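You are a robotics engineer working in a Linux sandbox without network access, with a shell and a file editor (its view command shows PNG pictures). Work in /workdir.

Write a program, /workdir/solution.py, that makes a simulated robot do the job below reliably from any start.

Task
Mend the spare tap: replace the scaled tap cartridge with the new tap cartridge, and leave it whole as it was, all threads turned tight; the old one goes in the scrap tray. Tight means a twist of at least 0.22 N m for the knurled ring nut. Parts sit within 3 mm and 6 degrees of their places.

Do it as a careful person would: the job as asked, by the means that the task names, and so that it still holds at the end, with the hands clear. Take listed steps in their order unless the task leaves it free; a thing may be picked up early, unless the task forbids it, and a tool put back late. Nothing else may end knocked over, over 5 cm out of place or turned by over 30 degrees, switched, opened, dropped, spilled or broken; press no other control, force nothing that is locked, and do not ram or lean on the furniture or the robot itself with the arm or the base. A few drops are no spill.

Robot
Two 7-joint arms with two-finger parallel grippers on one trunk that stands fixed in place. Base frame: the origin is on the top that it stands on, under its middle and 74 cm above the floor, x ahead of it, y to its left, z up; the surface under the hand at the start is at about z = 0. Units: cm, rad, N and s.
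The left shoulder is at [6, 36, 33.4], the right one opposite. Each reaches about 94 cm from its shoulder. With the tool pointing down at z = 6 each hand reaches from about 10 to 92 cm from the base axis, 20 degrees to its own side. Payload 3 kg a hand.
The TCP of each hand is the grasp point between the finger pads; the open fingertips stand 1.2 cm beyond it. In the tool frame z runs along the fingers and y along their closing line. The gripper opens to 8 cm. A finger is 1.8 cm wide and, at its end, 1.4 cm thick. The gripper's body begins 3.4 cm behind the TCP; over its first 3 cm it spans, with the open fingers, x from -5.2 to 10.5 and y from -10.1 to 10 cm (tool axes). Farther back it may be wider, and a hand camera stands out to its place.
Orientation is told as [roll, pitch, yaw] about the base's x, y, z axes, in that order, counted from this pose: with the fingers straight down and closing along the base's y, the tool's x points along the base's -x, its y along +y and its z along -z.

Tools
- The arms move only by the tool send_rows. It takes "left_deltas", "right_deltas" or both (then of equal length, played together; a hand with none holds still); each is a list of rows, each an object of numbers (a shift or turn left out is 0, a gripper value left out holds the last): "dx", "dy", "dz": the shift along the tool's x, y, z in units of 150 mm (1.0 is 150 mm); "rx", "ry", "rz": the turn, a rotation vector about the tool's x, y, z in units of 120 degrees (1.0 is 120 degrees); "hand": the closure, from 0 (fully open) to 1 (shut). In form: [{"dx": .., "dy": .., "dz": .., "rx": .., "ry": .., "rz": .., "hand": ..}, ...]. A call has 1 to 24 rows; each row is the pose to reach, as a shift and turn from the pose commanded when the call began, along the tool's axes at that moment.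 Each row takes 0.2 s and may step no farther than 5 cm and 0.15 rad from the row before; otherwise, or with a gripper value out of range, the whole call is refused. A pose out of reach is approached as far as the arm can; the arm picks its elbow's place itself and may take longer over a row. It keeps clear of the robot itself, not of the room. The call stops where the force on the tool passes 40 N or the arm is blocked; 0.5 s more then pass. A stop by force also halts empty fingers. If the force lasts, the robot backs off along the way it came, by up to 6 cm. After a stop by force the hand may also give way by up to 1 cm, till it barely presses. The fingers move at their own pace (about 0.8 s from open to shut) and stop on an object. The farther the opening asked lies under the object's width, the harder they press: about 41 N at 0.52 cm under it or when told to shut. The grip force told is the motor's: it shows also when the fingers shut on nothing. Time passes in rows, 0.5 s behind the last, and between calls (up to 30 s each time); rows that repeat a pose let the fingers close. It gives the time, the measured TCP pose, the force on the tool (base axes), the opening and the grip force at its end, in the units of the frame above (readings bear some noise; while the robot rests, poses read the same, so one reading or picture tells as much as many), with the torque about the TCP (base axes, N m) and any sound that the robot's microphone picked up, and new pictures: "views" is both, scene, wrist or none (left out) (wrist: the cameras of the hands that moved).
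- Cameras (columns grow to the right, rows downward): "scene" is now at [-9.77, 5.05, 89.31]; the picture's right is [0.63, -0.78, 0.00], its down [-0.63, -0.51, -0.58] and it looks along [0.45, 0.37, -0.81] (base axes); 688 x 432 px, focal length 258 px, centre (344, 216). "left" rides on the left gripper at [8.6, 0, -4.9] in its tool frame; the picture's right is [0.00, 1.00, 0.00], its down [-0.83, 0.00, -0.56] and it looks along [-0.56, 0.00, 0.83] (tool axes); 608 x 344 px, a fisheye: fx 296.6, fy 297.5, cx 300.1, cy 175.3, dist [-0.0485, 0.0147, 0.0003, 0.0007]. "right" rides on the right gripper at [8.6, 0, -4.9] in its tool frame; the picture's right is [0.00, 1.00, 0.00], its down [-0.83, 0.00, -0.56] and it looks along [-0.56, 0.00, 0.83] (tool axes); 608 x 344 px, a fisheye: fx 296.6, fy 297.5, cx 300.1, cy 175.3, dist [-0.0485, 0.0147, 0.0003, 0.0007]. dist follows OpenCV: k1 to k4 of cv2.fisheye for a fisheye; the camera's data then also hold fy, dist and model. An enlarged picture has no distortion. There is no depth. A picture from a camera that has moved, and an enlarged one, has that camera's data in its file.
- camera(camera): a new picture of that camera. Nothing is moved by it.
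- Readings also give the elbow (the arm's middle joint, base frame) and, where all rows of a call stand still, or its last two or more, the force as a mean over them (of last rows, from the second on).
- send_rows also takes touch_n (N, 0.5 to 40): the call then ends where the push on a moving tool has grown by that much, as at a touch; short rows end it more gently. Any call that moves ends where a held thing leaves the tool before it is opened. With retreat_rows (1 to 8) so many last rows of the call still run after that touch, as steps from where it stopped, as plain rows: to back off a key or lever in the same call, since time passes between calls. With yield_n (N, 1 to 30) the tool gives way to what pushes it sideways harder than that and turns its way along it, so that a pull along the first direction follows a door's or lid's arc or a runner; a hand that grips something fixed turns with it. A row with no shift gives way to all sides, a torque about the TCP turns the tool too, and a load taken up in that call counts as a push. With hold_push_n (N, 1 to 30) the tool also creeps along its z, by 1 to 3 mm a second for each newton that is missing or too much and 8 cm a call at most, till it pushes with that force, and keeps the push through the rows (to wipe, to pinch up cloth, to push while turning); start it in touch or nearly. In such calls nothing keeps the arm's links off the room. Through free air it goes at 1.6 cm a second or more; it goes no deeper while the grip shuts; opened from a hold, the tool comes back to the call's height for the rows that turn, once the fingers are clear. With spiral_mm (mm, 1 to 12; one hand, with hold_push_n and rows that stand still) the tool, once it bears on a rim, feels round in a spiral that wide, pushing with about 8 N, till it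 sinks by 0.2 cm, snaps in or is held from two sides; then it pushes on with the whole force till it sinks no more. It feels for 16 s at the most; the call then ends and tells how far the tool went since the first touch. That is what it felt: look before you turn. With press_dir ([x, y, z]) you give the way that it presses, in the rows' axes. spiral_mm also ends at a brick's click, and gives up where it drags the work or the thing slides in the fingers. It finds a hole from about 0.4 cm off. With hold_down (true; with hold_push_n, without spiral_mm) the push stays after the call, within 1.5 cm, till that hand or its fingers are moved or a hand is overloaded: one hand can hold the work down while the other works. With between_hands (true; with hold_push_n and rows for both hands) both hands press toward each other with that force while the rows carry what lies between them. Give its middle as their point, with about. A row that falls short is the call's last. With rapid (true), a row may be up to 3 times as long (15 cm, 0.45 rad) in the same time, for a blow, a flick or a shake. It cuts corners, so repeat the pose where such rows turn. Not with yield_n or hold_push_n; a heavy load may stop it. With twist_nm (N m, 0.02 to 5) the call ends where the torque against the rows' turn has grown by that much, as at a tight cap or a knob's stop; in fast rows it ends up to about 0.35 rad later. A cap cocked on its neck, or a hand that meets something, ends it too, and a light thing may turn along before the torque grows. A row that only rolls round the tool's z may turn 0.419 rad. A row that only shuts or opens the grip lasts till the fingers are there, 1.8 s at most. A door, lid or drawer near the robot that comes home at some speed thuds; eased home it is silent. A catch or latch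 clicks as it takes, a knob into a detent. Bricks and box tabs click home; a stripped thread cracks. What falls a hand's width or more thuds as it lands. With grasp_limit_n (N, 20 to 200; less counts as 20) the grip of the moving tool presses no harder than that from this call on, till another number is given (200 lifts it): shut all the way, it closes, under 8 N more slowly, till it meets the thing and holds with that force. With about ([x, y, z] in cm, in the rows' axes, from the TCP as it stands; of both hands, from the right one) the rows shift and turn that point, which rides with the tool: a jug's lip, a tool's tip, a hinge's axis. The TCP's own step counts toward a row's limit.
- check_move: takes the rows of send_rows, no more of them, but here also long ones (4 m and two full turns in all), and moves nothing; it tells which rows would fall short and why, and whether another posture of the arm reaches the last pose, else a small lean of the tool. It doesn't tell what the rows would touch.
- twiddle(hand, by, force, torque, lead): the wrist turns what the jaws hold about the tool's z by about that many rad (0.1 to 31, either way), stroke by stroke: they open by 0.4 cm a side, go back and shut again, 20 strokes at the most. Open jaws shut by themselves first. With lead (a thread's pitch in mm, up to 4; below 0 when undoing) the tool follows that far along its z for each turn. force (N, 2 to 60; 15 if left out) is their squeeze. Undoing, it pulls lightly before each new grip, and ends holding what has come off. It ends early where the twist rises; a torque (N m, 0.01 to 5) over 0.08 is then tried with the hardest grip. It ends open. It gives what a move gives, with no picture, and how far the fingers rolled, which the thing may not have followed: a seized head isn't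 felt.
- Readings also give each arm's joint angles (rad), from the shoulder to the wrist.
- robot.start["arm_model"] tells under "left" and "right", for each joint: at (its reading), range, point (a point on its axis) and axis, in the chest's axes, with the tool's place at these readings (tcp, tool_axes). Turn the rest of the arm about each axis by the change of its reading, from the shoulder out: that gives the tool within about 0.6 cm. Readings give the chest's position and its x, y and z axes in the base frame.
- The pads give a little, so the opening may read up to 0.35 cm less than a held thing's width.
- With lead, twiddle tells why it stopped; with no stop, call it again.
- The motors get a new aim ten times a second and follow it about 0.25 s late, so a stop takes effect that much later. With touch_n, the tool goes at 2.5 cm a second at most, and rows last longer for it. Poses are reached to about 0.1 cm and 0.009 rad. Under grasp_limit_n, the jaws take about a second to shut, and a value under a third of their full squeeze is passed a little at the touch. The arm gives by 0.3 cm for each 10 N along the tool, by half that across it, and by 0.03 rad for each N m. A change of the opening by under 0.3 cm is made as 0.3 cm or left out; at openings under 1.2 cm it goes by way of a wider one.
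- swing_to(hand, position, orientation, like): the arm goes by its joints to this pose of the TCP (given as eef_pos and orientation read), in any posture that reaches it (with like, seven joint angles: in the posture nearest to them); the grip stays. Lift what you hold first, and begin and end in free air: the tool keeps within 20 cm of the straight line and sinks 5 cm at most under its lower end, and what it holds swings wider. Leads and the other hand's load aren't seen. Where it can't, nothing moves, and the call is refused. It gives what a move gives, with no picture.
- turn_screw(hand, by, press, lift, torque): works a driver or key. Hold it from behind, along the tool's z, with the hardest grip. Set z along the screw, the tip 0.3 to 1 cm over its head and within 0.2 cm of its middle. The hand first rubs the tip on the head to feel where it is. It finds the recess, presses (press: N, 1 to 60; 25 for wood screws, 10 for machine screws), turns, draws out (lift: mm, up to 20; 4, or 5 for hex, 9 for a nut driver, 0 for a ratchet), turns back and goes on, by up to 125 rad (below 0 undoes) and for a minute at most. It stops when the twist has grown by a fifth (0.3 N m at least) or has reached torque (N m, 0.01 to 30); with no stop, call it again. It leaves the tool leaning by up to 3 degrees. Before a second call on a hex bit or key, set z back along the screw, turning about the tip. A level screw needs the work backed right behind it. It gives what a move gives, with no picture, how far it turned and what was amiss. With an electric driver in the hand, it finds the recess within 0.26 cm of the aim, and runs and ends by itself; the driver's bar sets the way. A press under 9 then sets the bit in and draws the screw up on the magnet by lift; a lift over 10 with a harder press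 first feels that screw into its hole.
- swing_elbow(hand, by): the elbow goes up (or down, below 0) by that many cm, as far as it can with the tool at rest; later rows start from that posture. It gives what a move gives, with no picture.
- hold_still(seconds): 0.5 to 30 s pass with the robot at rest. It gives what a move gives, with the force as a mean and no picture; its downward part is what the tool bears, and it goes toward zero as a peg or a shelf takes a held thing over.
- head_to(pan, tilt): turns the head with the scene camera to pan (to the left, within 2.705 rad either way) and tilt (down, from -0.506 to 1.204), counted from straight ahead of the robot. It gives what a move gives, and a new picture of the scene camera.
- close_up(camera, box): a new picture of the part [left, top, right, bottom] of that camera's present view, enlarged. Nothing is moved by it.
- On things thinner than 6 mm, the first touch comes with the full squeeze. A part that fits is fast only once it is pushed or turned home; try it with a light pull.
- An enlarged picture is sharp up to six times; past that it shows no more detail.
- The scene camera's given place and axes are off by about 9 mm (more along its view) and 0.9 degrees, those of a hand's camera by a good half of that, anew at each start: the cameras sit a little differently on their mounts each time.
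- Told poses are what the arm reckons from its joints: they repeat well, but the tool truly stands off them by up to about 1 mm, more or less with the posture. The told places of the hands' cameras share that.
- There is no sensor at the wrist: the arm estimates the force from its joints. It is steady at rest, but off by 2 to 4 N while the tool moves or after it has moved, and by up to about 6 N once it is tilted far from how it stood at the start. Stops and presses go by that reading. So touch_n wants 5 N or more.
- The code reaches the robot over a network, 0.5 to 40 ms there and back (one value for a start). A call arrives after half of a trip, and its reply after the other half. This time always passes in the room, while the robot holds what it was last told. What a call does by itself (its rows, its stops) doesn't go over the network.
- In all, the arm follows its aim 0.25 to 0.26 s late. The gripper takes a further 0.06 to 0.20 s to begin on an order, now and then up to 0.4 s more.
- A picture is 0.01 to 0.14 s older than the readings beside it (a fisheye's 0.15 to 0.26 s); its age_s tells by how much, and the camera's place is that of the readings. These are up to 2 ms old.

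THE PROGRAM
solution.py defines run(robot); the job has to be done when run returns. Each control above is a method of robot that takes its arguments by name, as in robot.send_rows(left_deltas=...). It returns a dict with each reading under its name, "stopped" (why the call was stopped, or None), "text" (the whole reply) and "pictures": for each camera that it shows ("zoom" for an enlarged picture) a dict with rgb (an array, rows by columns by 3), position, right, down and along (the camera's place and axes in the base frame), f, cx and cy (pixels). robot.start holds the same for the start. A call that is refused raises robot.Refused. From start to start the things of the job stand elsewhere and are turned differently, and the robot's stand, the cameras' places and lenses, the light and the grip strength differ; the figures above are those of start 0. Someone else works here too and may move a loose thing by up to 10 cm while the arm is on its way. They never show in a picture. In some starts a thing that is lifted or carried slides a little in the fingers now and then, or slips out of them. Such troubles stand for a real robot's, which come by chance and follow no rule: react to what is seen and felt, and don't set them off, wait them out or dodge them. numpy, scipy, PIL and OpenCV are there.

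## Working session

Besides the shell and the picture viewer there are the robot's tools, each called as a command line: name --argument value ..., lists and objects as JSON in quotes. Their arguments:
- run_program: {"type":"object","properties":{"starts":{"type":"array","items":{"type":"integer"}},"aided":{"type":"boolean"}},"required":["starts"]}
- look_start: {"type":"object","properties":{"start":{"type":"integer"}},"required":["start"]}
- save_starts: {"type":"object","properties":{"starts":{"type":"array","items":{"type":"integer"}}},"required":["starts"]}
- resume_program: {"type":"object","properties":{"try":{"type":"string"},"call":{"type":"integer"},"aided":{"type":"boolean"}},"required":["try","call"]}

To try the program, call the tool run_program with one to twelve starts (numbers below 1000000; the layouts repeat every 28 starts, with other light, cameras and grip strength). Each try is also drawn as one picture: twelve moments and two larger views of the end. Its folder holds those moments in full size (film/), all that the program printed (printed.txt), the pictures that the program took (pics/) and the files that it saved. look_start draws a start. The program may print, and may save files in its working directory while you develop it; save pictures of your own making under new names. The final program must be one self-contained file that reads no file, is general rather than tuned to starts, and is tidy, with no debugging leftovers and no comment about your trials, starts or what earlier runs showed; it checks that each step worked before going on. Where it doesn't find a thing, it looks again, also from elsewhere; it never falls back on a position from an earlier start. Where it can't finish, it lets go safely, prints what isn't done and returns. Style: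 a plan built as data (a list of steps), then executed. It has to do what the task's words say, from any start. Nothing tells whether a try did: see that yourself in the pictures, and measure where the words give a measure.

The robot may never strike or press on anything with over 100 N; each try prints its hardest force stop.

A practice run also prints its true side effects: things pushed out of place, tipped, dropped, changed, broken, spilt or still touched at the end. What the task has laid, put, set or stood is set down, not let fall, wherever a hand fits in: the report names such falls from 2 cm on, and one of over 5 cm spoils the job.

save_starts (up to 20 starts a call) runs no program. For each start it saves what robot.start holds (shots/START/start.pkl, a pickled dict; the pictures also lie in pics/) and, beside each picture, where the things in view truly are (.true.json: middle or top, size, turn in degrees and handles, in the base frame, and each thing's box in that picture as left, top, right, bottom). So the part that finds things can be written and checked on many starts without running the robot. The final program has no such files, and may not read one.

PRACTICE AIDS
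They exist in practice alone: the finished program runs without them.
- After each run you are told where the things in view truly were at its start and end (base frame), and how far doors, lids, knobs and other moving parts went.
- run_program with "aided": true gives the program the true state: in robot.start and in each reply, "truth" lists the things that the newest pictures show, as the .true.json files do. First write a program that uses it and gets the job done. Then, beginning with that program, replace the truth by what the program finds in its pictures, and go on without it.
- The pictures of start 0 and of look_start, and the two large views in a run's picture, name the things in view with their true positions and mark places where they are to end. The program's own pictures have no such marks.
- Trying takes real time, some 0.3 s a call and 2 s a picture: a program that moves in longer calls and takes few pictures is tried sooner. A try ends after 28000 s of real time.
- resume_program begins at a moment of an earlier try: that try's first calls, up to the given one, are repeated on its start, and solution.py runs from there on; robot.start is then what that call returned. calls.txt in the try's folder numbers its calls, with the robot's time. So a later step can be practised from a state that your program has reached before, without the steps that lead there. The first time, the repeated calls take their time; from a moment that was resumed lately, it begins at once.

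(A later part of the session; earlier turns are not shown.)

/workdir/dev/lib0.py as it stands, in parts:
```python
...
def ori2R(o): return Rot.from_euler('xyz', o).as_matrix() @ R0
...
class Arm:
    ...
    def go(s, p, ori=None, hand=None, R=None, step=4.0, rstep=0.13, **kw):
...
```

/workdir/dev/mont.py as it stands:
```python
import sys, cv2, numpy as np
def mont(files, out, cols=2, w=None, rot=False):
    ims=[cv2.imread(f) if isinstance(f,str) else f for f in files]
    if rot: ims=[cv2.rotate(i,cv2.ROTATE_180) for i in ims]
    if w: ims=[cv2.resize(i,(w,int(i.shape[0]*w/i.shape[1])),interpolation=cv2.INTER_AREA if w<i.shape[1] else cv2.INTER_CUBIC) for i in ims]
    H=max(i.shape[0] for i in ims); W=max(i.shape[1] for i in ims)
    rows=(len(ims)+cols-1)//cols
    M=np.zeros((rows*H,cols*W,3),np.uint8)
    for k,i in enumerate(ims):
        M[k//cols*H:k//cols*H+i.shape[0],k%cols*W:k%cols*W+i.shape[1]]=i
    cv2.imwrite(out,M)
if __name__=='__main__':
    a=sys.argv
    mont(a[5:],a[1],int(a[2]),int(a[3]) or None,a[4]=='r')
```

View /tmp/m.png

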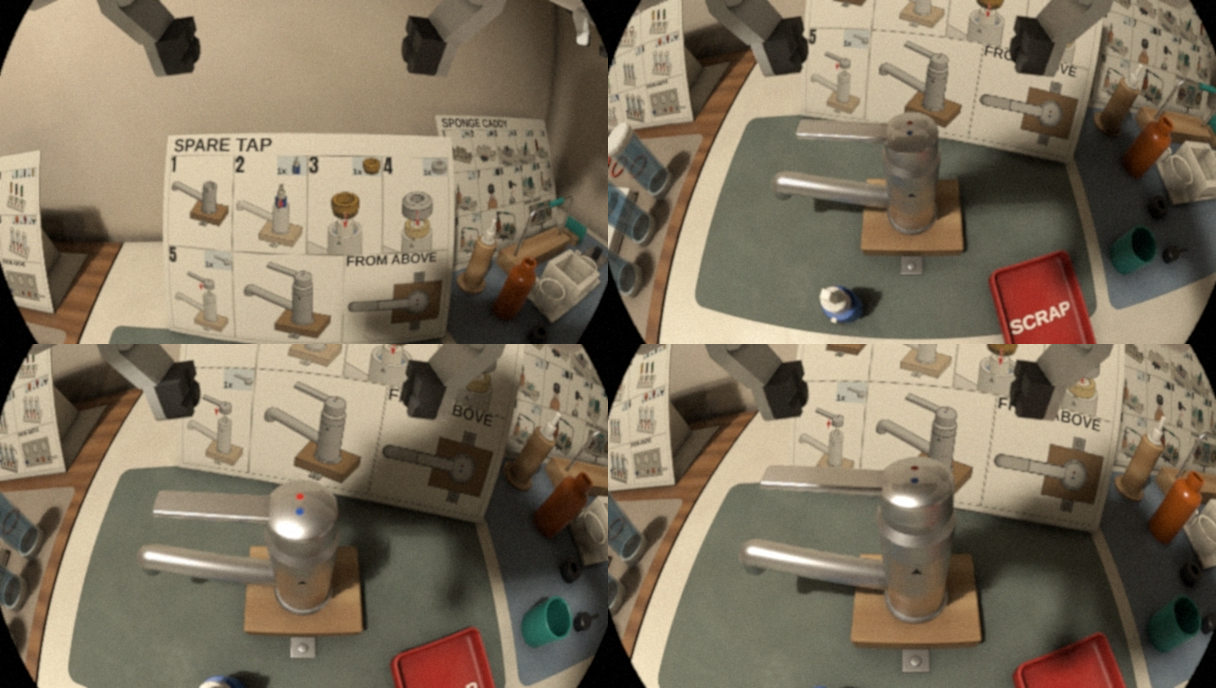

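View /tmp/m2.png

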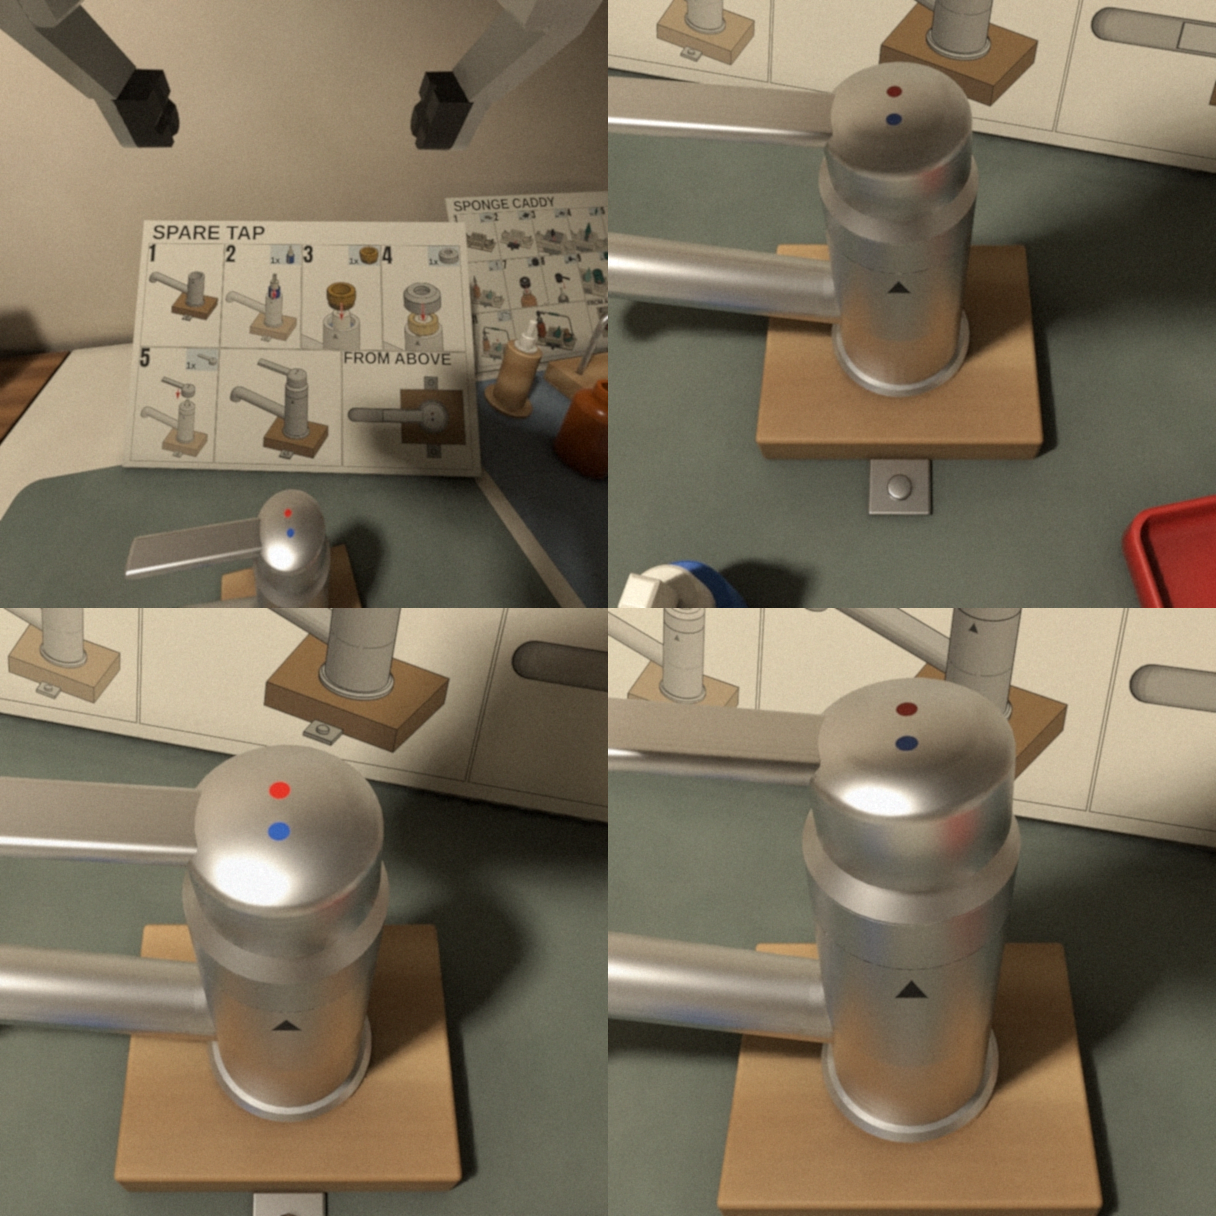

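```bash
cd /workdir; cat >> dev/lib0.py <<'EOF'
def project(cam, P):
    P = np.atleast_2d(np.array(P, float)) - cam['position']
    x, y, z = P @ cam['right'], P @ cam['down'], P @ cam['along']
    if cam.get('model') == 'fisheye':
        r = np.hypot(x, y) + 1e-12; t = np.arctan2(r, z); k = cam['dist']
        td = t*(1+k[0]*t**2+k[1]*t**4+k[2]*t**6+k[3]*t**8)
        return np.stack([cam['cx']+cam['f']*td*x/r, cam['cy']+cam['fy']*td*y/r], -1)
    return np.stack([cam['cx']+cam['f']*x/z, cam['cy']+cam['f']*y/z], -1)
def zoom_at(robot, cam, name, P, half):
    u, v = project(cam, P)[0]
    return robot.close_up(camera=name, box=[int(u-half), int(v-half), int(u+half), int(v+half)])['pictures']['zoom']
EOF
cat > dev/e1.py <<'EOF'
def run(robot):
    L = Arm(robot, 'left'); Rr = Arm(robot, 'right')
    r = Rr.go([45, -20, 45], [0,0,0])
    r = L.go([35, 25, 38], [0,-0.6,-0.2], views='wrist')
    # picture coords (unrotated): u=608-x, v=344-y
    for x0,y0 in [(165,150),(232,150),(300,150),(370,150),(165,245),(240,245),(340,245)]:
        b=[608-x0-100+10,344-y0-100,608-x0+10,344-y0]
        robot.close_up(camera='left', box=b)
    r = L.go([28, 32.5, 24], [0,0,0], views='wrist')
    zoom_at(robot, r['pictures']['left'], 'left', [24.6,32.5,4.2], 55)
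    r = L.go([24.6, 32.5, 18], [0,0,0], views='wrist')
    zoom_at(robot, r['pictures']['left'], 'left', [24.6,32.5,4.2], 70)
    r = L.go([24.6, 32.5, 18], [0,0,-1.5], views='wrist')
    zoom_at(robot, r['pictures']['left'], 'left', [24.6,32.5,4.2], 70)
    r = L.go([24.6, 32.5, 25], [0,0,-1.5])
    r = L.go([24.6, 32.5, 25], [0,0,-2.8], views='wrist')
    zoom_at(robot, r['pictures']['left'], 'left', [24.6,32.5,4.2], 55)
    print(r['text'])
    r = L.go([24.6, 32.5, 25], [0,0,0])
    r = L.go([24.6, 32.5, 25], [0,0,1.5], views='wrist')
    zoom_at(robot, r['pictures']['left'], 'left', [24.6,32.5,4.2], 55)
    print(r['text'])
EOF
cat dev/lib0.py dev/e1.py > solution.py
```

```text
(no output)
```

run_program --starts '[0]' --aided true

```text
start 0: the program crashed; ended at 4 s after 7 calls; force stops 0; side effects: none; picture: runs/004_start0/film.png
truly, at the start (base frame, cm): new tap cartridge middle [24.6, 32.5, 4.2], turned -102.0 degrees; tap handle middle [35.5, 28.9, 15.0], turned -90.0 degrees; dome cover middle [35.5, 25.5, 12.3], turned -90.0 degrees; scrap tray top [22.8, 11.2, 0.4], turned 11.0 degrees; filter housing middle [39.1, 69.0, 6.9], turned -90.0 degrees; filter housing middle [30.3, 69.0, 6.9], turned -90.0 degrees; pump unit middle [52.5, -9.5, 7.6], turned -90.0 degrees; filter housing middle [21.5, 69.0, 6.9], turned -90.0 degrees; leaflet middle [57.6, 20.7, 13.3], turned -103.0 degrees; turned pump stand middle [52.5, -9.5, 5.0], turned -90.0 degrees; soap flask middle [43.5, -11.5, 5.6], turned -90.0 degrees
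truly, at the end (base frame, cm): new tap cartridge middle [24.6, 32.5, 4.2], turned -102.0 degrees; tap handle middle [35.5, 28.9, 15.0], turned -90.0 degrees; dome cover middle [35.5, 25.5, 12.3], turned -90.0 degrees; scrap tray top [22.8, 11.2, 0.4], turned 11.0 degrees; rail bow middle [52.4, -31.0, 7.5], turned -90.0 degrees; leaflet middle [57.6, 20.7, 13.3], turned -103.0 degrees; pump unit middle [52.5, -9.5, 7.6], turned -90.0 degrees; soap flask middle [43.5, -11.5, 5.6], turned -90.0 degrees; scrap tray middle [22.8, 11.2, 1.1], turned 11.0 degrees; turned pump stand middle [52.5, -9.5, 5.0], turned -90.0 degrees; leaflet middle [67.9, -29.5, 13.3], turned -90.0 degrees; caddy base middle [40.6, -29.5, 2.7], turned -90.0 degrees
Traceback (most recent call last):
  File "solution.py", line 62, in run
    robot.close_up(camera='left', box=b)
    ~~~~~~~~~~~~~~^^^^^^^^^^^^^^^^^^^^^^
Refused: -1 is not a number from 0 to 344
```

```bash
cd /workdir; sed -i 's/(165,245),(240,245),(340,245)/(165,243),(240,243),(340,243)/' dev/e1.py
sed -i 's/    u, v = project(cam, P)\[0\]/    u, v = project(cam, P)[0]; u = np.clip(u, half, 608-half); v = np.clip(v, half, 344-half)/' dev/lib0.py
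cat dev/lib0.py dev/e1.py > solution.py
```

```text
(no output)
```

run_program --starts '[0]' --aided true

```text
start 0: the program ran to its end; ended at 21 s after 21 calls; force stops 0; side effects: none; picture: runs/005_start0/film.png
truly, at the start (base frame, cm): new tap cartridge middle [24.6, 32.5, 4.2], turned -102.0 degrees; tap handle middle [35.5, 28.9, 15.0], turned -90.0 degrees; dome cover middle [35.5, 25.5, 12.3], turned -90.0 degrees; scrap tray top [22.8, 11.2, 0.4], turned 11.0 degrees; filter housing middle [39.1, 69.0, 6.9], turned -90.0 degrees; filter housing middle [30.3, 69.0, 6.9], turned -90.0 degrees; pump unit middle [52.5, -9.5, 7.6], turned -90.0 degrees; filter housing middle [21.5, 69.0, 6.9], turned -90.0 degrees; leaflet middle [57.6, 20.7, 13.3], turned -103.0 degrees; turned pump stand middle [52.5, -9.5, 5.0], turned -90.0 degrees; soap flask middle [43.5, -11.5, 5.6], turned -90.0 degrees
truly, at the end (base frame, cm): new tap cartridge middle [24.6, 32.5, 4.2], turned -102.0 degrees; tap handle middle [35.5, 28.9, 15.0], turned -90.0 degrees; dome cover middle [35.5, 25.5, 12.3], turned -90.0 degrees; scrap tray top [22.8, 11.2, 0.4], turned 11.0 degrees; rail bow middle [52.4, -31.0, 7.5], turned -90.0 degrees; pump unit middle [52.5, -9.5, 7.6], turned -90.0 degrees; scrap tray middle [22.8, 11.2, 1.1], turned 11.0 degrees; leaflet middle [57.6, 20.7, 13.3], turned -103.0 degrees; soap flask middle [43.5, -11.5, 5.6], turned -90.0 degrees; turned pump stand middle [52.5, -9.5, 5.0], turned -90.0 degrees; leaflet middle [67.9, -29.5, 13.3], turned -90.0 degrees; caddy base middle [40.6, -29.5, 2.7], turned -90.0 degrees
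clock: 12.9
left_eef_pos: [28.51, 31.3, 33.4]
left_orientation: [0.044, 0.094, -2.833]
left_contact_force: [0.3, 1.0, 0.2]
left_wrist_torque: [-0.02, 0.16, 0.03]
left_finger_gap: 7.99
left_gripper_force: 0.1
left_joint angles: [-0.363, -1.367, 0.468, 2.95, 0.497, 1.442, -3.115]
left_elbow: [-20.21, 22.11, 47.01]
right_eef_pos: [44.97, -19.98, 44.99]
right_orientation: [0.0, 0.0, 0.0]
right_contact_force: [1.6, -0.4, -1.1]
right_wrist_torque: [-0.07, 0.12, -0.09]
right_finger_gap: 7.99
right_gripper_force: 0.1
right_joint angles: [0.358, -0.438, 0.026, 2.217, 0.01, 1.363, 0.38]
right_elbow: [0.3, -37.9, 65.49]
left joints allow a turn about the tool's z of: [1.92, -1.745]
chest position: [0.01, 0.0, 33.39]
chest axes: [[1.0, 0.0, 0.0], [0.0, 1.0, 0.0], [0.0, 0.0, 1.0]]
head pan, tilt: [0.682, 0.948]
clock: 20.8
left_eef_pos: [28.5, 31.29, 33.38]
left_orientation: [-0.103, 0.0, 1.465]
left_contact_force: [-1.1, 0.5, 0.2]
left_wrist_torque: [-0.11, 0.02, 0.09]
left_finger_gap: 7.99
left_gripper_force: 0.1
left_joint angles: [-0.682, -1.553, 0.648, 2.913, 0.721, 1.651, 0.929]
left_elbow: [-15.29, 12.3, 40.54]
right_eef_pos: [44.97, -19.99, 44.99]
right_orientation: [0.0, 0.0, 0.0]
right_contact_force: [1.5, -1.3, -0.6]
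right_wrist_torque: [0.06, 0.14, -0.15]
right_finger_gap: 7.99
right_gripper_force: 0.1
right_joint angles: [0.358, -0.438, 0.026, 2.217, 0.01, 1.363, 0.38]
right_elbow: [0.3, -37.9, 65.49]
left joints allow a turn about the tool's z of: [6.109, -0.349]
chest position: [0.01, 0.0, 33.39]
chest axes: [[1.0, 0.0, 0.0], [0.0, 1.0, 0.0], [0.0, 0.0, 1.0]]
head pan, tilt: [0.682, 0.948]
```

```bash
cd /workdir/runs/005_start0/pics; ls | grep png; python3 /workdir/dev/mont.py /tmp/m.png 3 500 r 003_zoom.png 004_zoom.png 005_zoom.png 006_zoom.png 007_zoom.png 008_zoom.png 009_zoom.png;  python3 /workdir/dev/mont.py /tmp/m2.png 3 500 r 01[0-9]_zoom.png 02*_zoom.png; cat 01*left.json
```

```text
000_left.png
000_right.png
000_scene.png
002_left.png
003_zoom.png
004_zoom.png
005_zoom.png
006_zoom.png
007_zoom.png
008_zoom.png
009_zoom.png
010_left.png
012_zoom.png
013_left.png
014_zoom.png
015_left.png
016_zoom.png
018_left.png
020_zoom.png
022_left.png
024_zoom.png
{"position": [20.21, 31.44, 30.4], "right": [0.0335, 0.9994, -0.0072], "down": [0.7634, -0.021, 0.6457], "along": [0.6451, -0.0271, -0.7636], "f": 296.6, "cx": 300.1, "cy": 175.3, "fy": 297.5, "dist": [-0.0485, 0.0147, 0.0003, 0.0007], "model": "fisheye", "age_s": 0.19}{"position": [20.21, 31.44, 30.39], "right": [0.0329, 0.9994, -0.0078], "down": [0.7642, -0.0202, 0.6447], "along": [0.6442, -0.0272, -0.7644], "f": 296.6, "cx": 300.1, "cy": 175.3, "fy": 297.5, "dist": [-0.0485, 0.0147, 0.0003, 0.0007], "model": "fisheye", "age_s": 0.206}{"position": [28.49, 39.71, 31.25], "right": [0.9941, 0.0329, 0.1036], "down": [-0.0322, -0.8205, 0.5707], "along": [0.1039, -0.5706, -0.8147], "f": 296.6, "cx": 300.1, "cy": 175.3, "fy": 297.5, "dist": [-0.0485, 0.0147, 0.0003, 0.0007], "model": "fisheye", "age_s": 0.197}{"position":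 [36.17, 33.89, 39.07], "right": [0.3016, -0.9524, 0.0437], "down": [-0.8419, -0.2444, 0.4811], "along": [-0.4475, -0.1819, -0.8756], "f": 296.6, "cx": 300.1, "cy": 175.3, "fy": 297.5, "dist": [-0.0485, 0.0147, 0.0003, 0.0007], "model": "fisheye", "age_s": 0.184}
```

View /tmp/m.png

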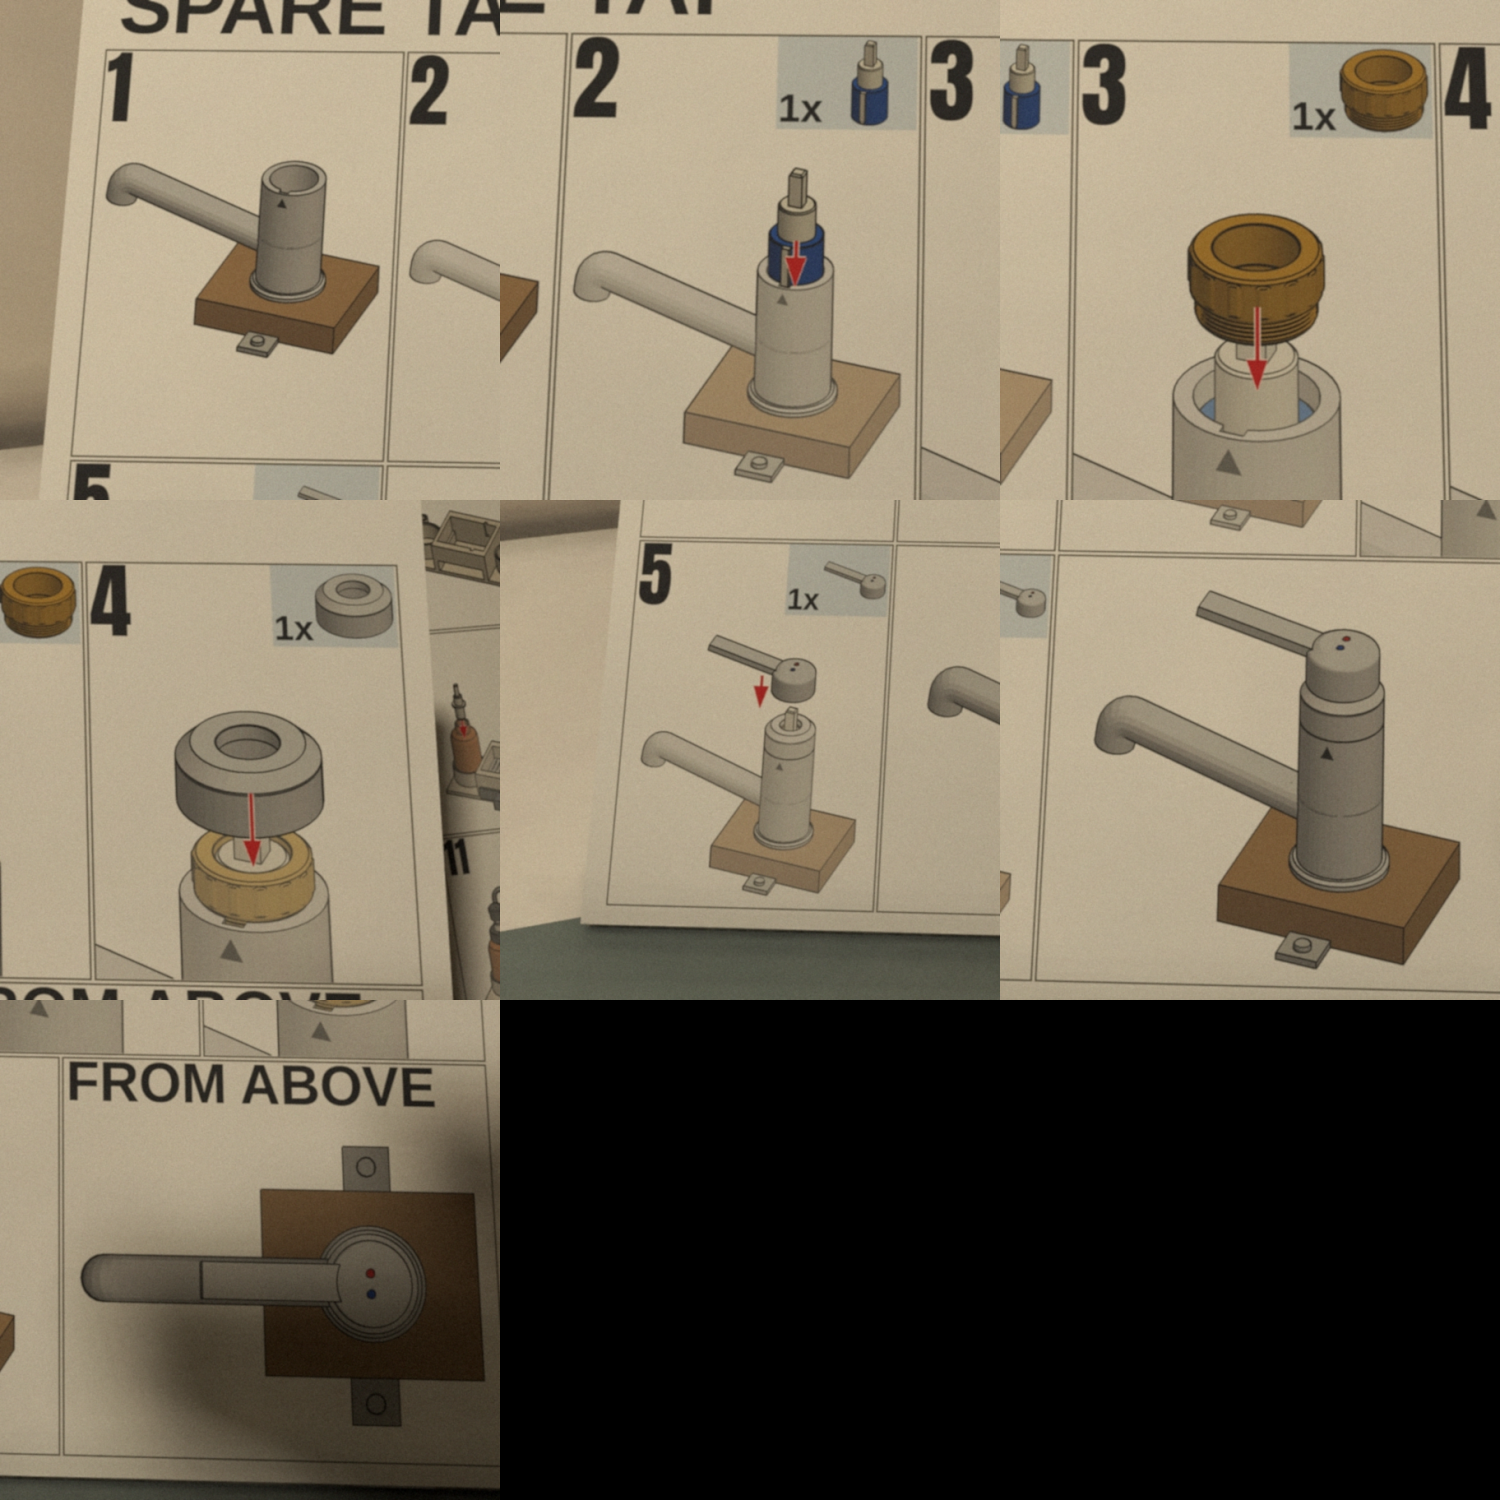

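View /tmp/m2.png

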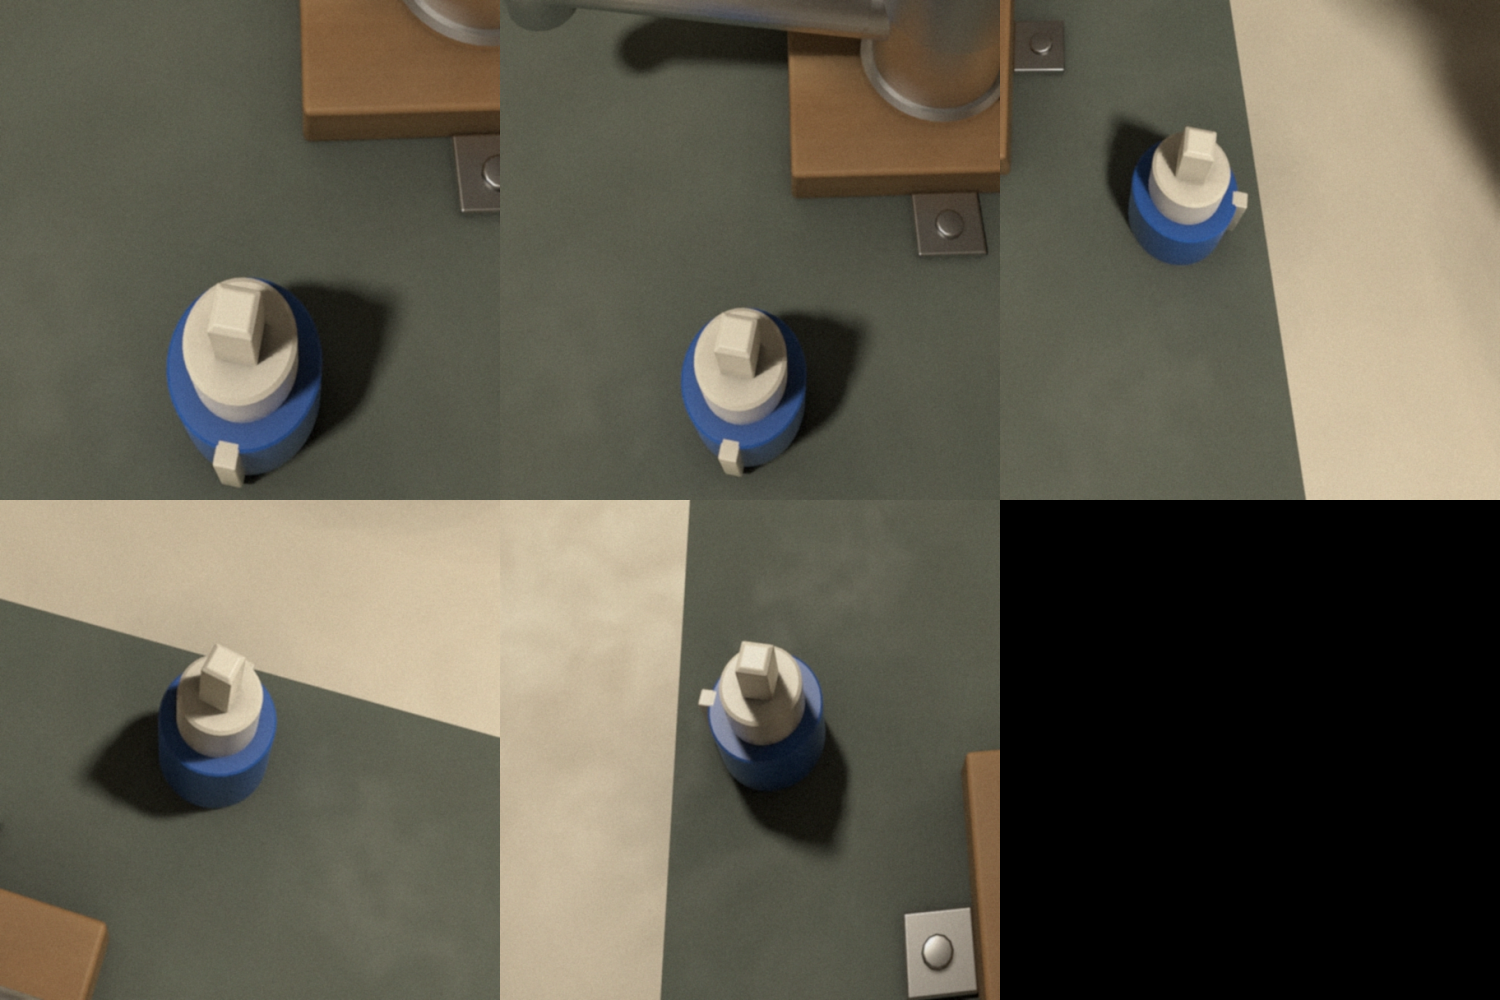

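```bash
cd /workdir; cat > dev/e1.py <<'EOF'
def run(robot):
    L = Arm(robot, 'left'); Rr = Arm(robot, 'right')
    def chk(A, p, yaw):
        R = ori2R([0,0,yaw])
        p1 = np.array([p[0],p[1],28.]) 
        rows = A.rows(p1, R, n=1) + A.rows(p, R, n=1)
        try:
            r = robot.check_move(**{A.side+'_deltas': rows})
            print(A.side, p, yaw, '->', r['text'][:600].replace('\n',' | '))
        except robot.Refused as e: print(A.side, p, yaw, 'REF', e)
    for p in [[35.5,25.5,12],[30.5,25.5,12],[30.5,30.5,12],[35.5,35.5,12],[19.6,29.4,4],[23.8,47.6,4],[25.4,55.2,4],[24.4,41.7,4],[12.5,14.2,6],[20.5,28.4,6],[33.5,41.2,6]]:
        for yaw in [0, -1.57, 1.57]:
            chk(L, p, yaw)
    Rr.go([40,10,40],[0,0,0])
    L.go([40,60,40],[0,0,0])
    for p in [[35.5,25.5,12],[30.5,30.5,12],[35.5,35.5,12],[19.6,29.4,4],[24.4,41.7,4],[12.5,14.2,6],[20.5,28.4,6],[33.5,41.2,6]]:
        for yaw in [0, 1.57, 3.0]:
            chk(Rr, p, yaw)
EOF
cat dev/lib0.py dev/e1.py > solution.py
```

```text
(no output)
```

run_program --starts '[0]' --aided true

```text
start 0: the program ran to its end; ended at 3 s after 59 calls; force stops 0; side effects: none; picture: runs/006_start0/film.png
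truly, at the start (base frame, cm): new tap cartridge middle [24.6, 32.5, 4.2], turned -102.0 degrees; tap handle middle [35.5, 28.9, 15.0], turned -90.0 degrees; dome cover middle [35.5, 25.5, 12.3], turned -90.0 degrees; scrap tray top [22.8, 11.2, 0.4], turned 11.0 degrees; filter housing middle [39.1, 69.0, 6.9], turned -90.0 degrees; filter housing middle [30.3, 69.0, 6.9], turned -90.0 degrees; pump unit middle [52.5, -9.5, 7.6], turned -90.0 degrees; filter housing middle [21.5, 69.0, 6.9], turned -90.0 degrees; leaflet middle [57.6, 20.7, 13.3], turned -103.0 degrees; turned pump stand middle [52.5, -9.5, 5.0], turned -90.0 degrees; soap flask middle [43.5, -11.5, 5.6], turned -90.0 degrees
truly, at the end (base frame, cm): new tap cartridge middle [24.6, 32.5, 4.2], turned -102.0 degrees; tap handle middle [35.5, 28.9, 15.0], turned -90.0 degrees; dome cover middle [35.5, 25.5, 12.3], turned -90.0 degrees; scrap tray top [22.8, 11.2, 0.4], turned 11.0 degrees; filter housing middle [39.1, 69.0, 6.9], turned -90.0 degrees; filter housing middle [30.3, 69.0, 6.9], turned -90.0 degrees; leaflet middle [57.6, 20.7, 13.3], turned -103.0 degrees; filter housing middle [21.5, 69.0, 6.9], turned -90.0 degrees; pump unit middle [52.5, -9.5, 7.6], turned -90.0 degrees; soap flask middle [43.5, -11.5, 5.6], turned -90.0 degrees; brush pot middle [28.5, -3.0, 2.4], turned -90.0 degrees; turned pump stand middle [52.5, -9.5, 5.0], turned -90.0 degrees; scrap tray middle [22.8, 11.2, 1.1], turned 11.0 degrees; housing seal middle [43.0, 80.7, 0.4], turned -90.0 degrees
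 41.7, 4] 0 -> right hand would fall short: row 1, 2 (row 1: the arm is stretched; short by 1.1 cm and 0.0 rad; no clear posture reaches the last pose from here)
right [24.4, 41.7, 4] 1.57 -> right hand would fall short: row 1, 2 (row 1: the arm is stretched; short by 1.1 cm and 0.035 rad; no clear posture reaches the last pose from here)
right [24.4, 41.7, 4] 3.0 -> right hand would fall short: row 1, 2 (row 1: the arm is stretched; short by 1.0 cm and 0.07 rad; no clear posture reaches the last pose from here; it does with the tool turned by [0.524, -0.07, 0.0] rad about the base axes)
right [12.5, 14.2, 6] 0 -> right hand would fall short: row 1, 2 (row 1: the arm would meet the other arm; short by 4.1 cm and 0.0 rad; another posture of the arm reaches the last pose)
right [12.5, 14.2, 6] 1.57 -> every row is in reach
right [12.5, 14.2, 6] 3.0 -> right hand would fall short: row 1, 2 (row 1: the arm would meet the other arm; short by 1.6 cm and 0.157 rad; another posture of the arm reaches the last pose)
right [20.5, 28.4, 6] 0 -> right hand would fall short: row 1, 2 (row 1: the arm would meet the other arm; short by 8.0 cm and 0.0 rad; no clear posture reaches the last pose from here; it does with the tool turned by [0.0, 0.524, 0.0] rad about the base axes)
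right [20.5, 28.4, 6] 1.57 -> right hand would fall short: row 1, 2 (row 1: the arm would meet the other arm; short by 8.1 cm and 0.436 rad; no clear posture reaches the last pose from here; it does with the tool turned by [0.367, 0.367, 0.0] rad about the base axes)
right [20.5, 28.4, 6] 3.0 -> right hand would fall short: row 1, 2 (row 1: the arm would meet the other arm; short by 2.2 cm and 0.227 rad; another posture of the arm reaches the last pose)
right [33.5, 41.2, 6] 0 -> right hand would fall short: row 1, 2 (row 1: the arm is stretched; short by 3.8 cm and 0.0 rad; no clear posture reaches the last pose from here; it does with the tool turned by [0.524, 0.0, 0.0] rad about the base axes)
right [33.5, 41.2, 6] 1.57 -> right hand would fall short: row 1, 2 (row 1: the arm is stretched; short by 3.9 cm and 0.175 rad; no clear posture reaches the last pose from here; it does with the tool turned by [0.524, 0.0, 0.0] rad about the base axes)
right [33.5, 41.2, 6] 3.0 -> right hand would fall short: row 1, 2 (row 1: the arm is stretched; short by 3.9 cm and 0.332 rad; no clear posture reaches the last pose from here; it does with the tool turned by [0.524, -0.07, 0.0] rad about the base axes)
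```

```bash
cd /workdir; cat runs/006_start0/printed.txt | cut -c1-420
```

```text
left [35.5, 25.5, 12] 0 -> every row is in reach
left [35.5, 25.5, 12] -1.57 -> every row is in reach
left [35.5, 25.5, 12] 1.57 -> every row is in reach
left [30.5, 25.5, 12] 0 -> every row is in reach
left [30.5, 25.5, 12] -1.57 -> every row is in reach
left [30.5, 25.5, 12] 1.57 -> every row is in reach
left [30.5, 30.5, 12] 0 -> left hand would fall short: row 2 (row 2: the arm would meet the robot's body; short by 7.5 cm and 0.0 rad; another posture of the arm reaches the last pose)
left [30.5, 30.5, 12] -1.57 -> left hand would fall short: row 2 (row 2: the arm would meet the robot's body; short by 7.5 cm and 0.0 rad; another posture of the arm reaches the last pose)
left [30.5, 30.5, 12] 1.57 -> left hand would fall short: row 2 (row 2: the arm would meet the robot's body; short by 7.5 cm and 0.0 rad; another posture of the arm reaches the last pose)
left [35.5, 35.5, 12] 0 -> every row is in reach
left [35.5, 35.5, 12] -1.57 -> every row is in reach
left [35.5, 35.5, 12] 1.57 -> every row is in reach
left [19.6, 29.4, 4] 0 -> left hand would fall short: row 1, 2 (row 1: the arm would meet the robot's body; short by 7.3 cm and 0.0 rad; no clear posture reaches the last pose from here)
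left [19.6, 29.4, 4] -1.57 -> left hand would fall short: row 1, 2 (row 1: joint 2, 4 at its end (1 is at the shoulder); short by 5.8 cm and 0.279 rad; no clear posture reaches the last pose from here)
left [19.6, 29.4, 4] 1.57 -> left hand would fall short: row 1, 2 (row 1: the arm would meet the robot's body; short by 6.7 cm and 0.314 rad; no clear posture reaches the last pose from here)
left [23.8, 47.6, 4] 0 -> left hand would fall short: row 2 (row 2: joint 2, 4 at its end (1 is at the shoulder); short by 21.7 cm and 0.0 rad; another posture of the arm reaches the last pose)
left [23.8, 47.6, 4] -1.57 -> left hand would fall short: row 2 (row 2: joint 2, 4 at its end (1 is at the shoulder); short by 21.7 cm and 0.0 rad; another posture of the arm reaches the last pose)
left [23.8, 47.6, 4] 1.57 -> left hand would fall short: row 2 (row 2: joint 2, 4 at its end (1 is at the shoulder); short by 21.7 cm and 0.0 rad; another posture of the arm reaches the last pose)
left [25.4, 55.2, 4] 0 -> every row is in reach
left [25.4, 55.2, 4] -1.57 -> every row is in reach
left [25.4, 55.2, 4] 1.57 -> every row is in reach
left [24.4, 41.7, 4] 0 -> left hand would fall short: row 1, 2 (row 1: the arm would meet the robot's body; short by 2.7 cm and 0.0 rad; no clear posture reaches the last pose from here; it does with the tool turned by [-0.262, 0.0, 0.0] rad about the base axes)
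left [24.4, 41.7, 4] -1.57 -> left hand would fall short: row 1, 2 (row 1: the arm would meet the robot's body; short by 1.7 cm and 0.122 rad; no clear posture reaches the last pose from here; it does with the tool turned by [0.0, 0.262, 0.0] rad about the base axes)
left [24.4, 41.7, 4] 1.57 -> left hand would fall short: row 1, 2 (row 1: the arm would meet the robot's body; short by 2.1 cm and 0.157 rad; no clear posture reaches the last pose from here; it does with the tool turned by [-0.262, 0.0, 0.0] rad about the base axes)
left [12.5, 14.2, 6] 0 -> left hand would fall short: row 2 (row 2: joint 2, 4 at its end (1 is at the shoulder); short by 17.4 cm and 0.0 rad; another posture of the arm reaches the last pose)
left [12.5, 14.2, 6] -1.57 -> left hand would fall short: row 2 (row 2: joint 2, 4 at its end (1 is at the shoulder); short by 17.4 cm and 0.0 rad; another posture of the arm reaches the last pose)
left [12.5, 14.2, 6] 1.57 -> left hand would fall short: row 1, 2 (row 1: the arm would meet the robot's body; short by 11.5 cm and 0.367 rad; another posture of the arm reaches the last pose)
left [20.5, 28.4, 6] 0 -> left hand would fall short: row 1, 2 (row 1: the arm would meet the robot's body; short by 6.6 cm and 0.0 rad; no clear posture reaches the last pose from here; it does with the tool turned by [0.0, 0.524, 0.0] rad about the base axes)
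left [20.5, 28.4, 6] -1.57 -> left hand would fall short: row 1, 2 (row 1: joint 2, 4 at its end (1 is at the shoulder); short by 4.5 cm and 0.209 rad; no clear posture reaches the last pose from here)
left [20.5, 28.4, 6] 1.57 -> left hand would fall short: row 1, 2 (row 1: the arm would meet the robot's body; short by 6.1 cm and 0.297 rad; no clear posture reaches the last pose from here; it does with the tool turned by [0.367, 0.367, 0.0] rad about the base axes)
left [33.5, 41.2, 6] 0 -> every row is in reach
left [33.5, 41.2, 6] -1.57 -> every row is in reach
left [33.5, 41.2, 6] 1.57 -> every row is in reach
right [35.5, 25.5, 12] 0 -> every row is in reach
right [35.5, 25.5, 12] 1.57 -> every row is in reach
right [35.5, 25.5, 12] 3.0 -> every row is in reach
right [30.5, 30.5, 12] 0 -> every row is in reach
right [30.5, 30.5, 12] 1.57 -> every row is in reach
right [30.5, 30.5, 12] 3.0 -> every row is in reach
right [35.5, 35.5, 12] 0 -> every row is in reach
right [35.5, 35.5, 12] 1.57 -> every row is in reach
right [35.5, 35.5, 12] 3.0 -> every row is in reach
right [19.6, 29.4, 4] 0 -> right hand would fall short: row 1, 2 (row 1: the arm would meet the other arm; short by 9.2 cm and 0.0 rad; no clear posture reaches the last pose from here)
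right [19.6, 29.4, 4] 1.57 -> right hand would fall short: row 1, 2 (row 1: the arm would meet the other arm; short by 9.4 cm and 0.489 rad; no clear posture reaches the last pose from here)
right [19.6, 29.4, 4] 3.0 -> right hand would fall short: row 1, 2 (row 1: the arm would meet the other arm; short by 3.6 cm and 0.349 rad; no clear posture reaches the last pose from here; it does with the tool turned by [0.035, 0.262, 0.0] rad about the base axes)
right [24.4, 41.7, 4] 0 -> right hand would fall short: row 1, 2 (row 1: the arm is stretched; short by 1.1 cm and 0.0 rad; no clear posture reaches the last pose from here)
right [24.4, 41.7, 4] 1.57 -> right hand would fall short: row 1, 2 (row 1: the arm is stretched; short by 1.1 cm and 0.035 rad; no clear posture reaches the last pose from here)
right [24.4, 41.7, 4] 3.0 -> right hand would fall short: row 1, 2 (row 1: the arm is stretched; short by 1.0 cm and 0.07 rad; no clear posture reaches the last pose from here; it does with the tool turned by [0.524, -0.07, 0.0] rad about the base axes)
right [12.5, 14.2, 6] 0 -> right hand would fall short: row 1, 2 (row 1: the arm would meet the other arm; short by 4.1 cm and 0.0 rad; another posture of the arm reaches the last pose)
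right [12.5, 14.2, 6] 1.57 -> every row is in reach
right [12.5, 14.2, 6] 3.0 -> right hand would fall short: row 1, 2 (row 1: the arm would meet the other arm; short by 1.6 cm and 0.157 rad; another posture of the arm reaches the last pose)
right [20.5, 28.4, 6] 0 -> right hand would fall short: row 1, 2 (row 1: the arm would meet the other arm; short by 8.0 cm and 0.0 rad; no clear posture reaches the last pose from here; it does with the tool turned by [0.0, 0.524, 0.0] rad about the base axes)
right [20.5, 28.4, 6] 1.57 -> right hand would fall short: row 1, 2 (row 1: the arm would meet the other arm; short by 8.1 cm and 0.436 rad; no clear posture reaches the last pose from here; it does with the tool turned by [0.367, 0.367, 0.0] rad about the base axes)
right [20.5, 28.4, 6] 3.0 -> right hand would fall short: row 1, 2 (row 1: the arm would meet the other arm; short by 2.2 cm and 0.227 rad; another posture of the arm reaches the last pose)
right [33.5, 41.2, 6] 0 -> right hand would fall short: row 1, 2 (row 1: the arm is stretched; short by 3.8 cm and 0.0 rad; no clear posture reaches the last pose from here; it does with the tool turned by [0.524, 0.0, 0.0] rad about the base axes)
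right [33.5, 41.2, 6] 1.57 -> right hand would fall short: row 1, 2 (row 1: the arm is stretched; short by 3.9 cm and 0.175 rad; no clear posture reaches the last pose from here; it does with the tool turned by [0.524, 0.0, 0.0] rad about the base axes)
right [33.5, 41.2, 6] 3.0 -> right hand would fall short: row 1, 2 (row 1: the arm is stretched; short by 3.9 cm and 0.332 rad; no clear posture reaches the last pose from here; it does with the tool turned by [0.524, -0.07, 0.0] rad about the base axes)
```

```bash
cd /workdir; cat > dev/lib0.py <<'EOF'
import numpy as np, cv2, pickle
from scipy.spatial.transform import Rotation as Rot
R0 = np.diag([-1.0, 1.0, -1.0])
def ori2R(o): return Rot.from_euler('xyz', o).as_matrix() @ R0
def R2ori(R): return Rot.from_matrix(R @ R0.T).as_euler('xyz')
class Arm:
    last = None
    def __init__(s, robot, side):
        s.robot, s.side = robot, side
        if Arm.last is None: Arm.last = robot.start
    @property
    def p(s): return np.array(Arm.last[s.side+'_eef_pos'], float)
    @property
    def R(s): return ori2R(Arm.last[s.side+'_orientation'])
    def rows(s, p, R, hand=None, step=4.0, rstep=0.13, n=None):
        d = s.R.T @ (np.array(p, float) - s.p); rv = Rot.from_matrix(s.R.T @ R).as_rotvec()
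        n = n or max(1, int(np.ceil(max(np.linalg.norm(d)/step, np.linalg.norm(rv)/rstep))))
        out = []
        for i in range(1, n+1):
            a = d*i/n/15; b = rv*i/n/np.radians(120)
            r = dict(dx=a[0], dy=a[1], dz=a[2], rx=b[0], ry=b[1], rz=b[2])
            r = {k: float(v) for k, v in r.items()}
            if hand is not None: r['hand'] = float(hand)
            out.append(r)
        return out
    def note(s, r, tag=''):
        Arm.last = r
        g = lambda k: r[s.side+'_'+k]
        extra = [l for l in r['text'].split('\n') if not l.startswith(('left_','right_','chest','head','clock')) and 'joints allow' not in l]
        print(tag, r['clock'], s.side[0], g('eef_pos'), g('orientation'), 'F', g('contact_force'), 'T', g('wrist_torque'), 'gap', g('finger_gap'), g('gripper_force'), r['stopped'] or '', ' | '.join(extra))
        return r
    def send(s, rows, tag='', **kw):
        return s.note(s.robot.send_rows(**{s.side+'_deltas': rows}, **kw), tag)
    def go(s, p, ori=None, hand=None, R=None, step=4.0, rstep=0.13, **kw):
        if R is None: R = s.R if ori is None else ori2R(ori)
        for _ in range(4):
            rows = s.rows(p, R, hand, step, rstep)
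            if len(rows) <= 24: return s.send(rows, **kw)
            r = s.send(rows[:24])
            if r['stopped']: return r
    def grip(s, hand, **kw):
        return s.send([dict(hand=float(hand))], **kw)
def project(cam, P):
    P = np.atleast_2d(np.array(P, float)) - cam['position']
    x, y, z = P @ cam['right'], P @ cam['down'], P @ cam['along']
    if cam.get('model') == 'fisheye':
        r = np.hypot(x, y) + 1e-12; t = np.arctan2(r, z); k = cam['dist']
        td = t*(1+k[0]*t**2+k[1]*t**4+k[2]*t**6+k[3]*t**8)
        return np.stack([cam['cx']+cam['f']*td*x/r, cam['cy']+cam['fy']*td*y/r], -1)
    return np.stack([cam['cx']+cam['f']*x/z, cam['cy']+cam['f']*y/z], -1)
def zoom_at(robot, name, P, half):
    cam = robot.camera(camera=name)['pictures'][name]
    u, v = project(cam, P)[0]; u = np.clip(u, half, 608-half); v = np.clip(v, half, 344-half)
    return robot.close_up(camera=name, box=[int(u-half), int(v-half), int(u+half), int(v+half)])['pictures']['zoom']
def truth(r, *names):
    for t in r.get('truth') or []:
        if any(n in t['name'] for n in names): print('    ', {k:v for k,v in t.items() if k!='box'})
NAMES=('tap','dome','ring nut')
def lookR(C, T, roll_up=(0,0,1)):
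    """tool pose whose camera is at C and looks at T (fingers up in world)"""
    a = np.array(T,float)-C; a/=np.linalg.norm(a)
    r = np.cross(roll_up, a); r/=np.linalg.norm(r); d=np.cross(a,r)
    M = np.stack([r,d,a],1); Mt=np.array([[0,1,0],[-0.8268,0,-0.5625],[-0.5625,0,0.8268]]).T
    R = M@Mt.T
    return np.array(C)-R@np.array([8.6,0,-4.9]), R
EOF
cat > dev/e1.py <<'EOF'
def run(robot):
    L = Arm(robot, 'left'); A = Arm(robot, 'right')
    T = np.array([35.5,25.5,0]); z=np.array([0,0,1.]); Y=[0,0,np.pi/2]
    p,R = lookR(np.array([33,66,26.]), [35.5,25.5,16])
    L.go([39,60,40],[0,0,-1.57]); L.go(p,R=R)
    A.go(T+[0,-5,32], Y)
    A.go(T+22*z, Y, views='wrist')
    r=robot.camera(camera='left'); zoom_at(robot,'left',T+20*z,120)
    A.go(T+14.8*z, Y, step=2, touch_n=8); A.go(T+14.8*z, Y, views='wrist')
    zoom_at(robot,'left',T+14*z,60)
    r=A.grip(1, grasp_limit_n=40, views='wrist'); truth(r,*NAMES)
    zoom_at(robot,'left',T+14*z,60)
    for k in range(6):
        r=A.go(A.p+0.4*z, step=0.2)
    r=A.go(T+22*z, Y, views='wrist'); truth(r,*NAMES)
    zoom_at(robot,'left',T+16*z,60)
    zoom_at(robot,'right',T+13*z,60)
EOF
cat dev/lib0.py dev/e1.py > solution.py
```

```text
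(no output)
```

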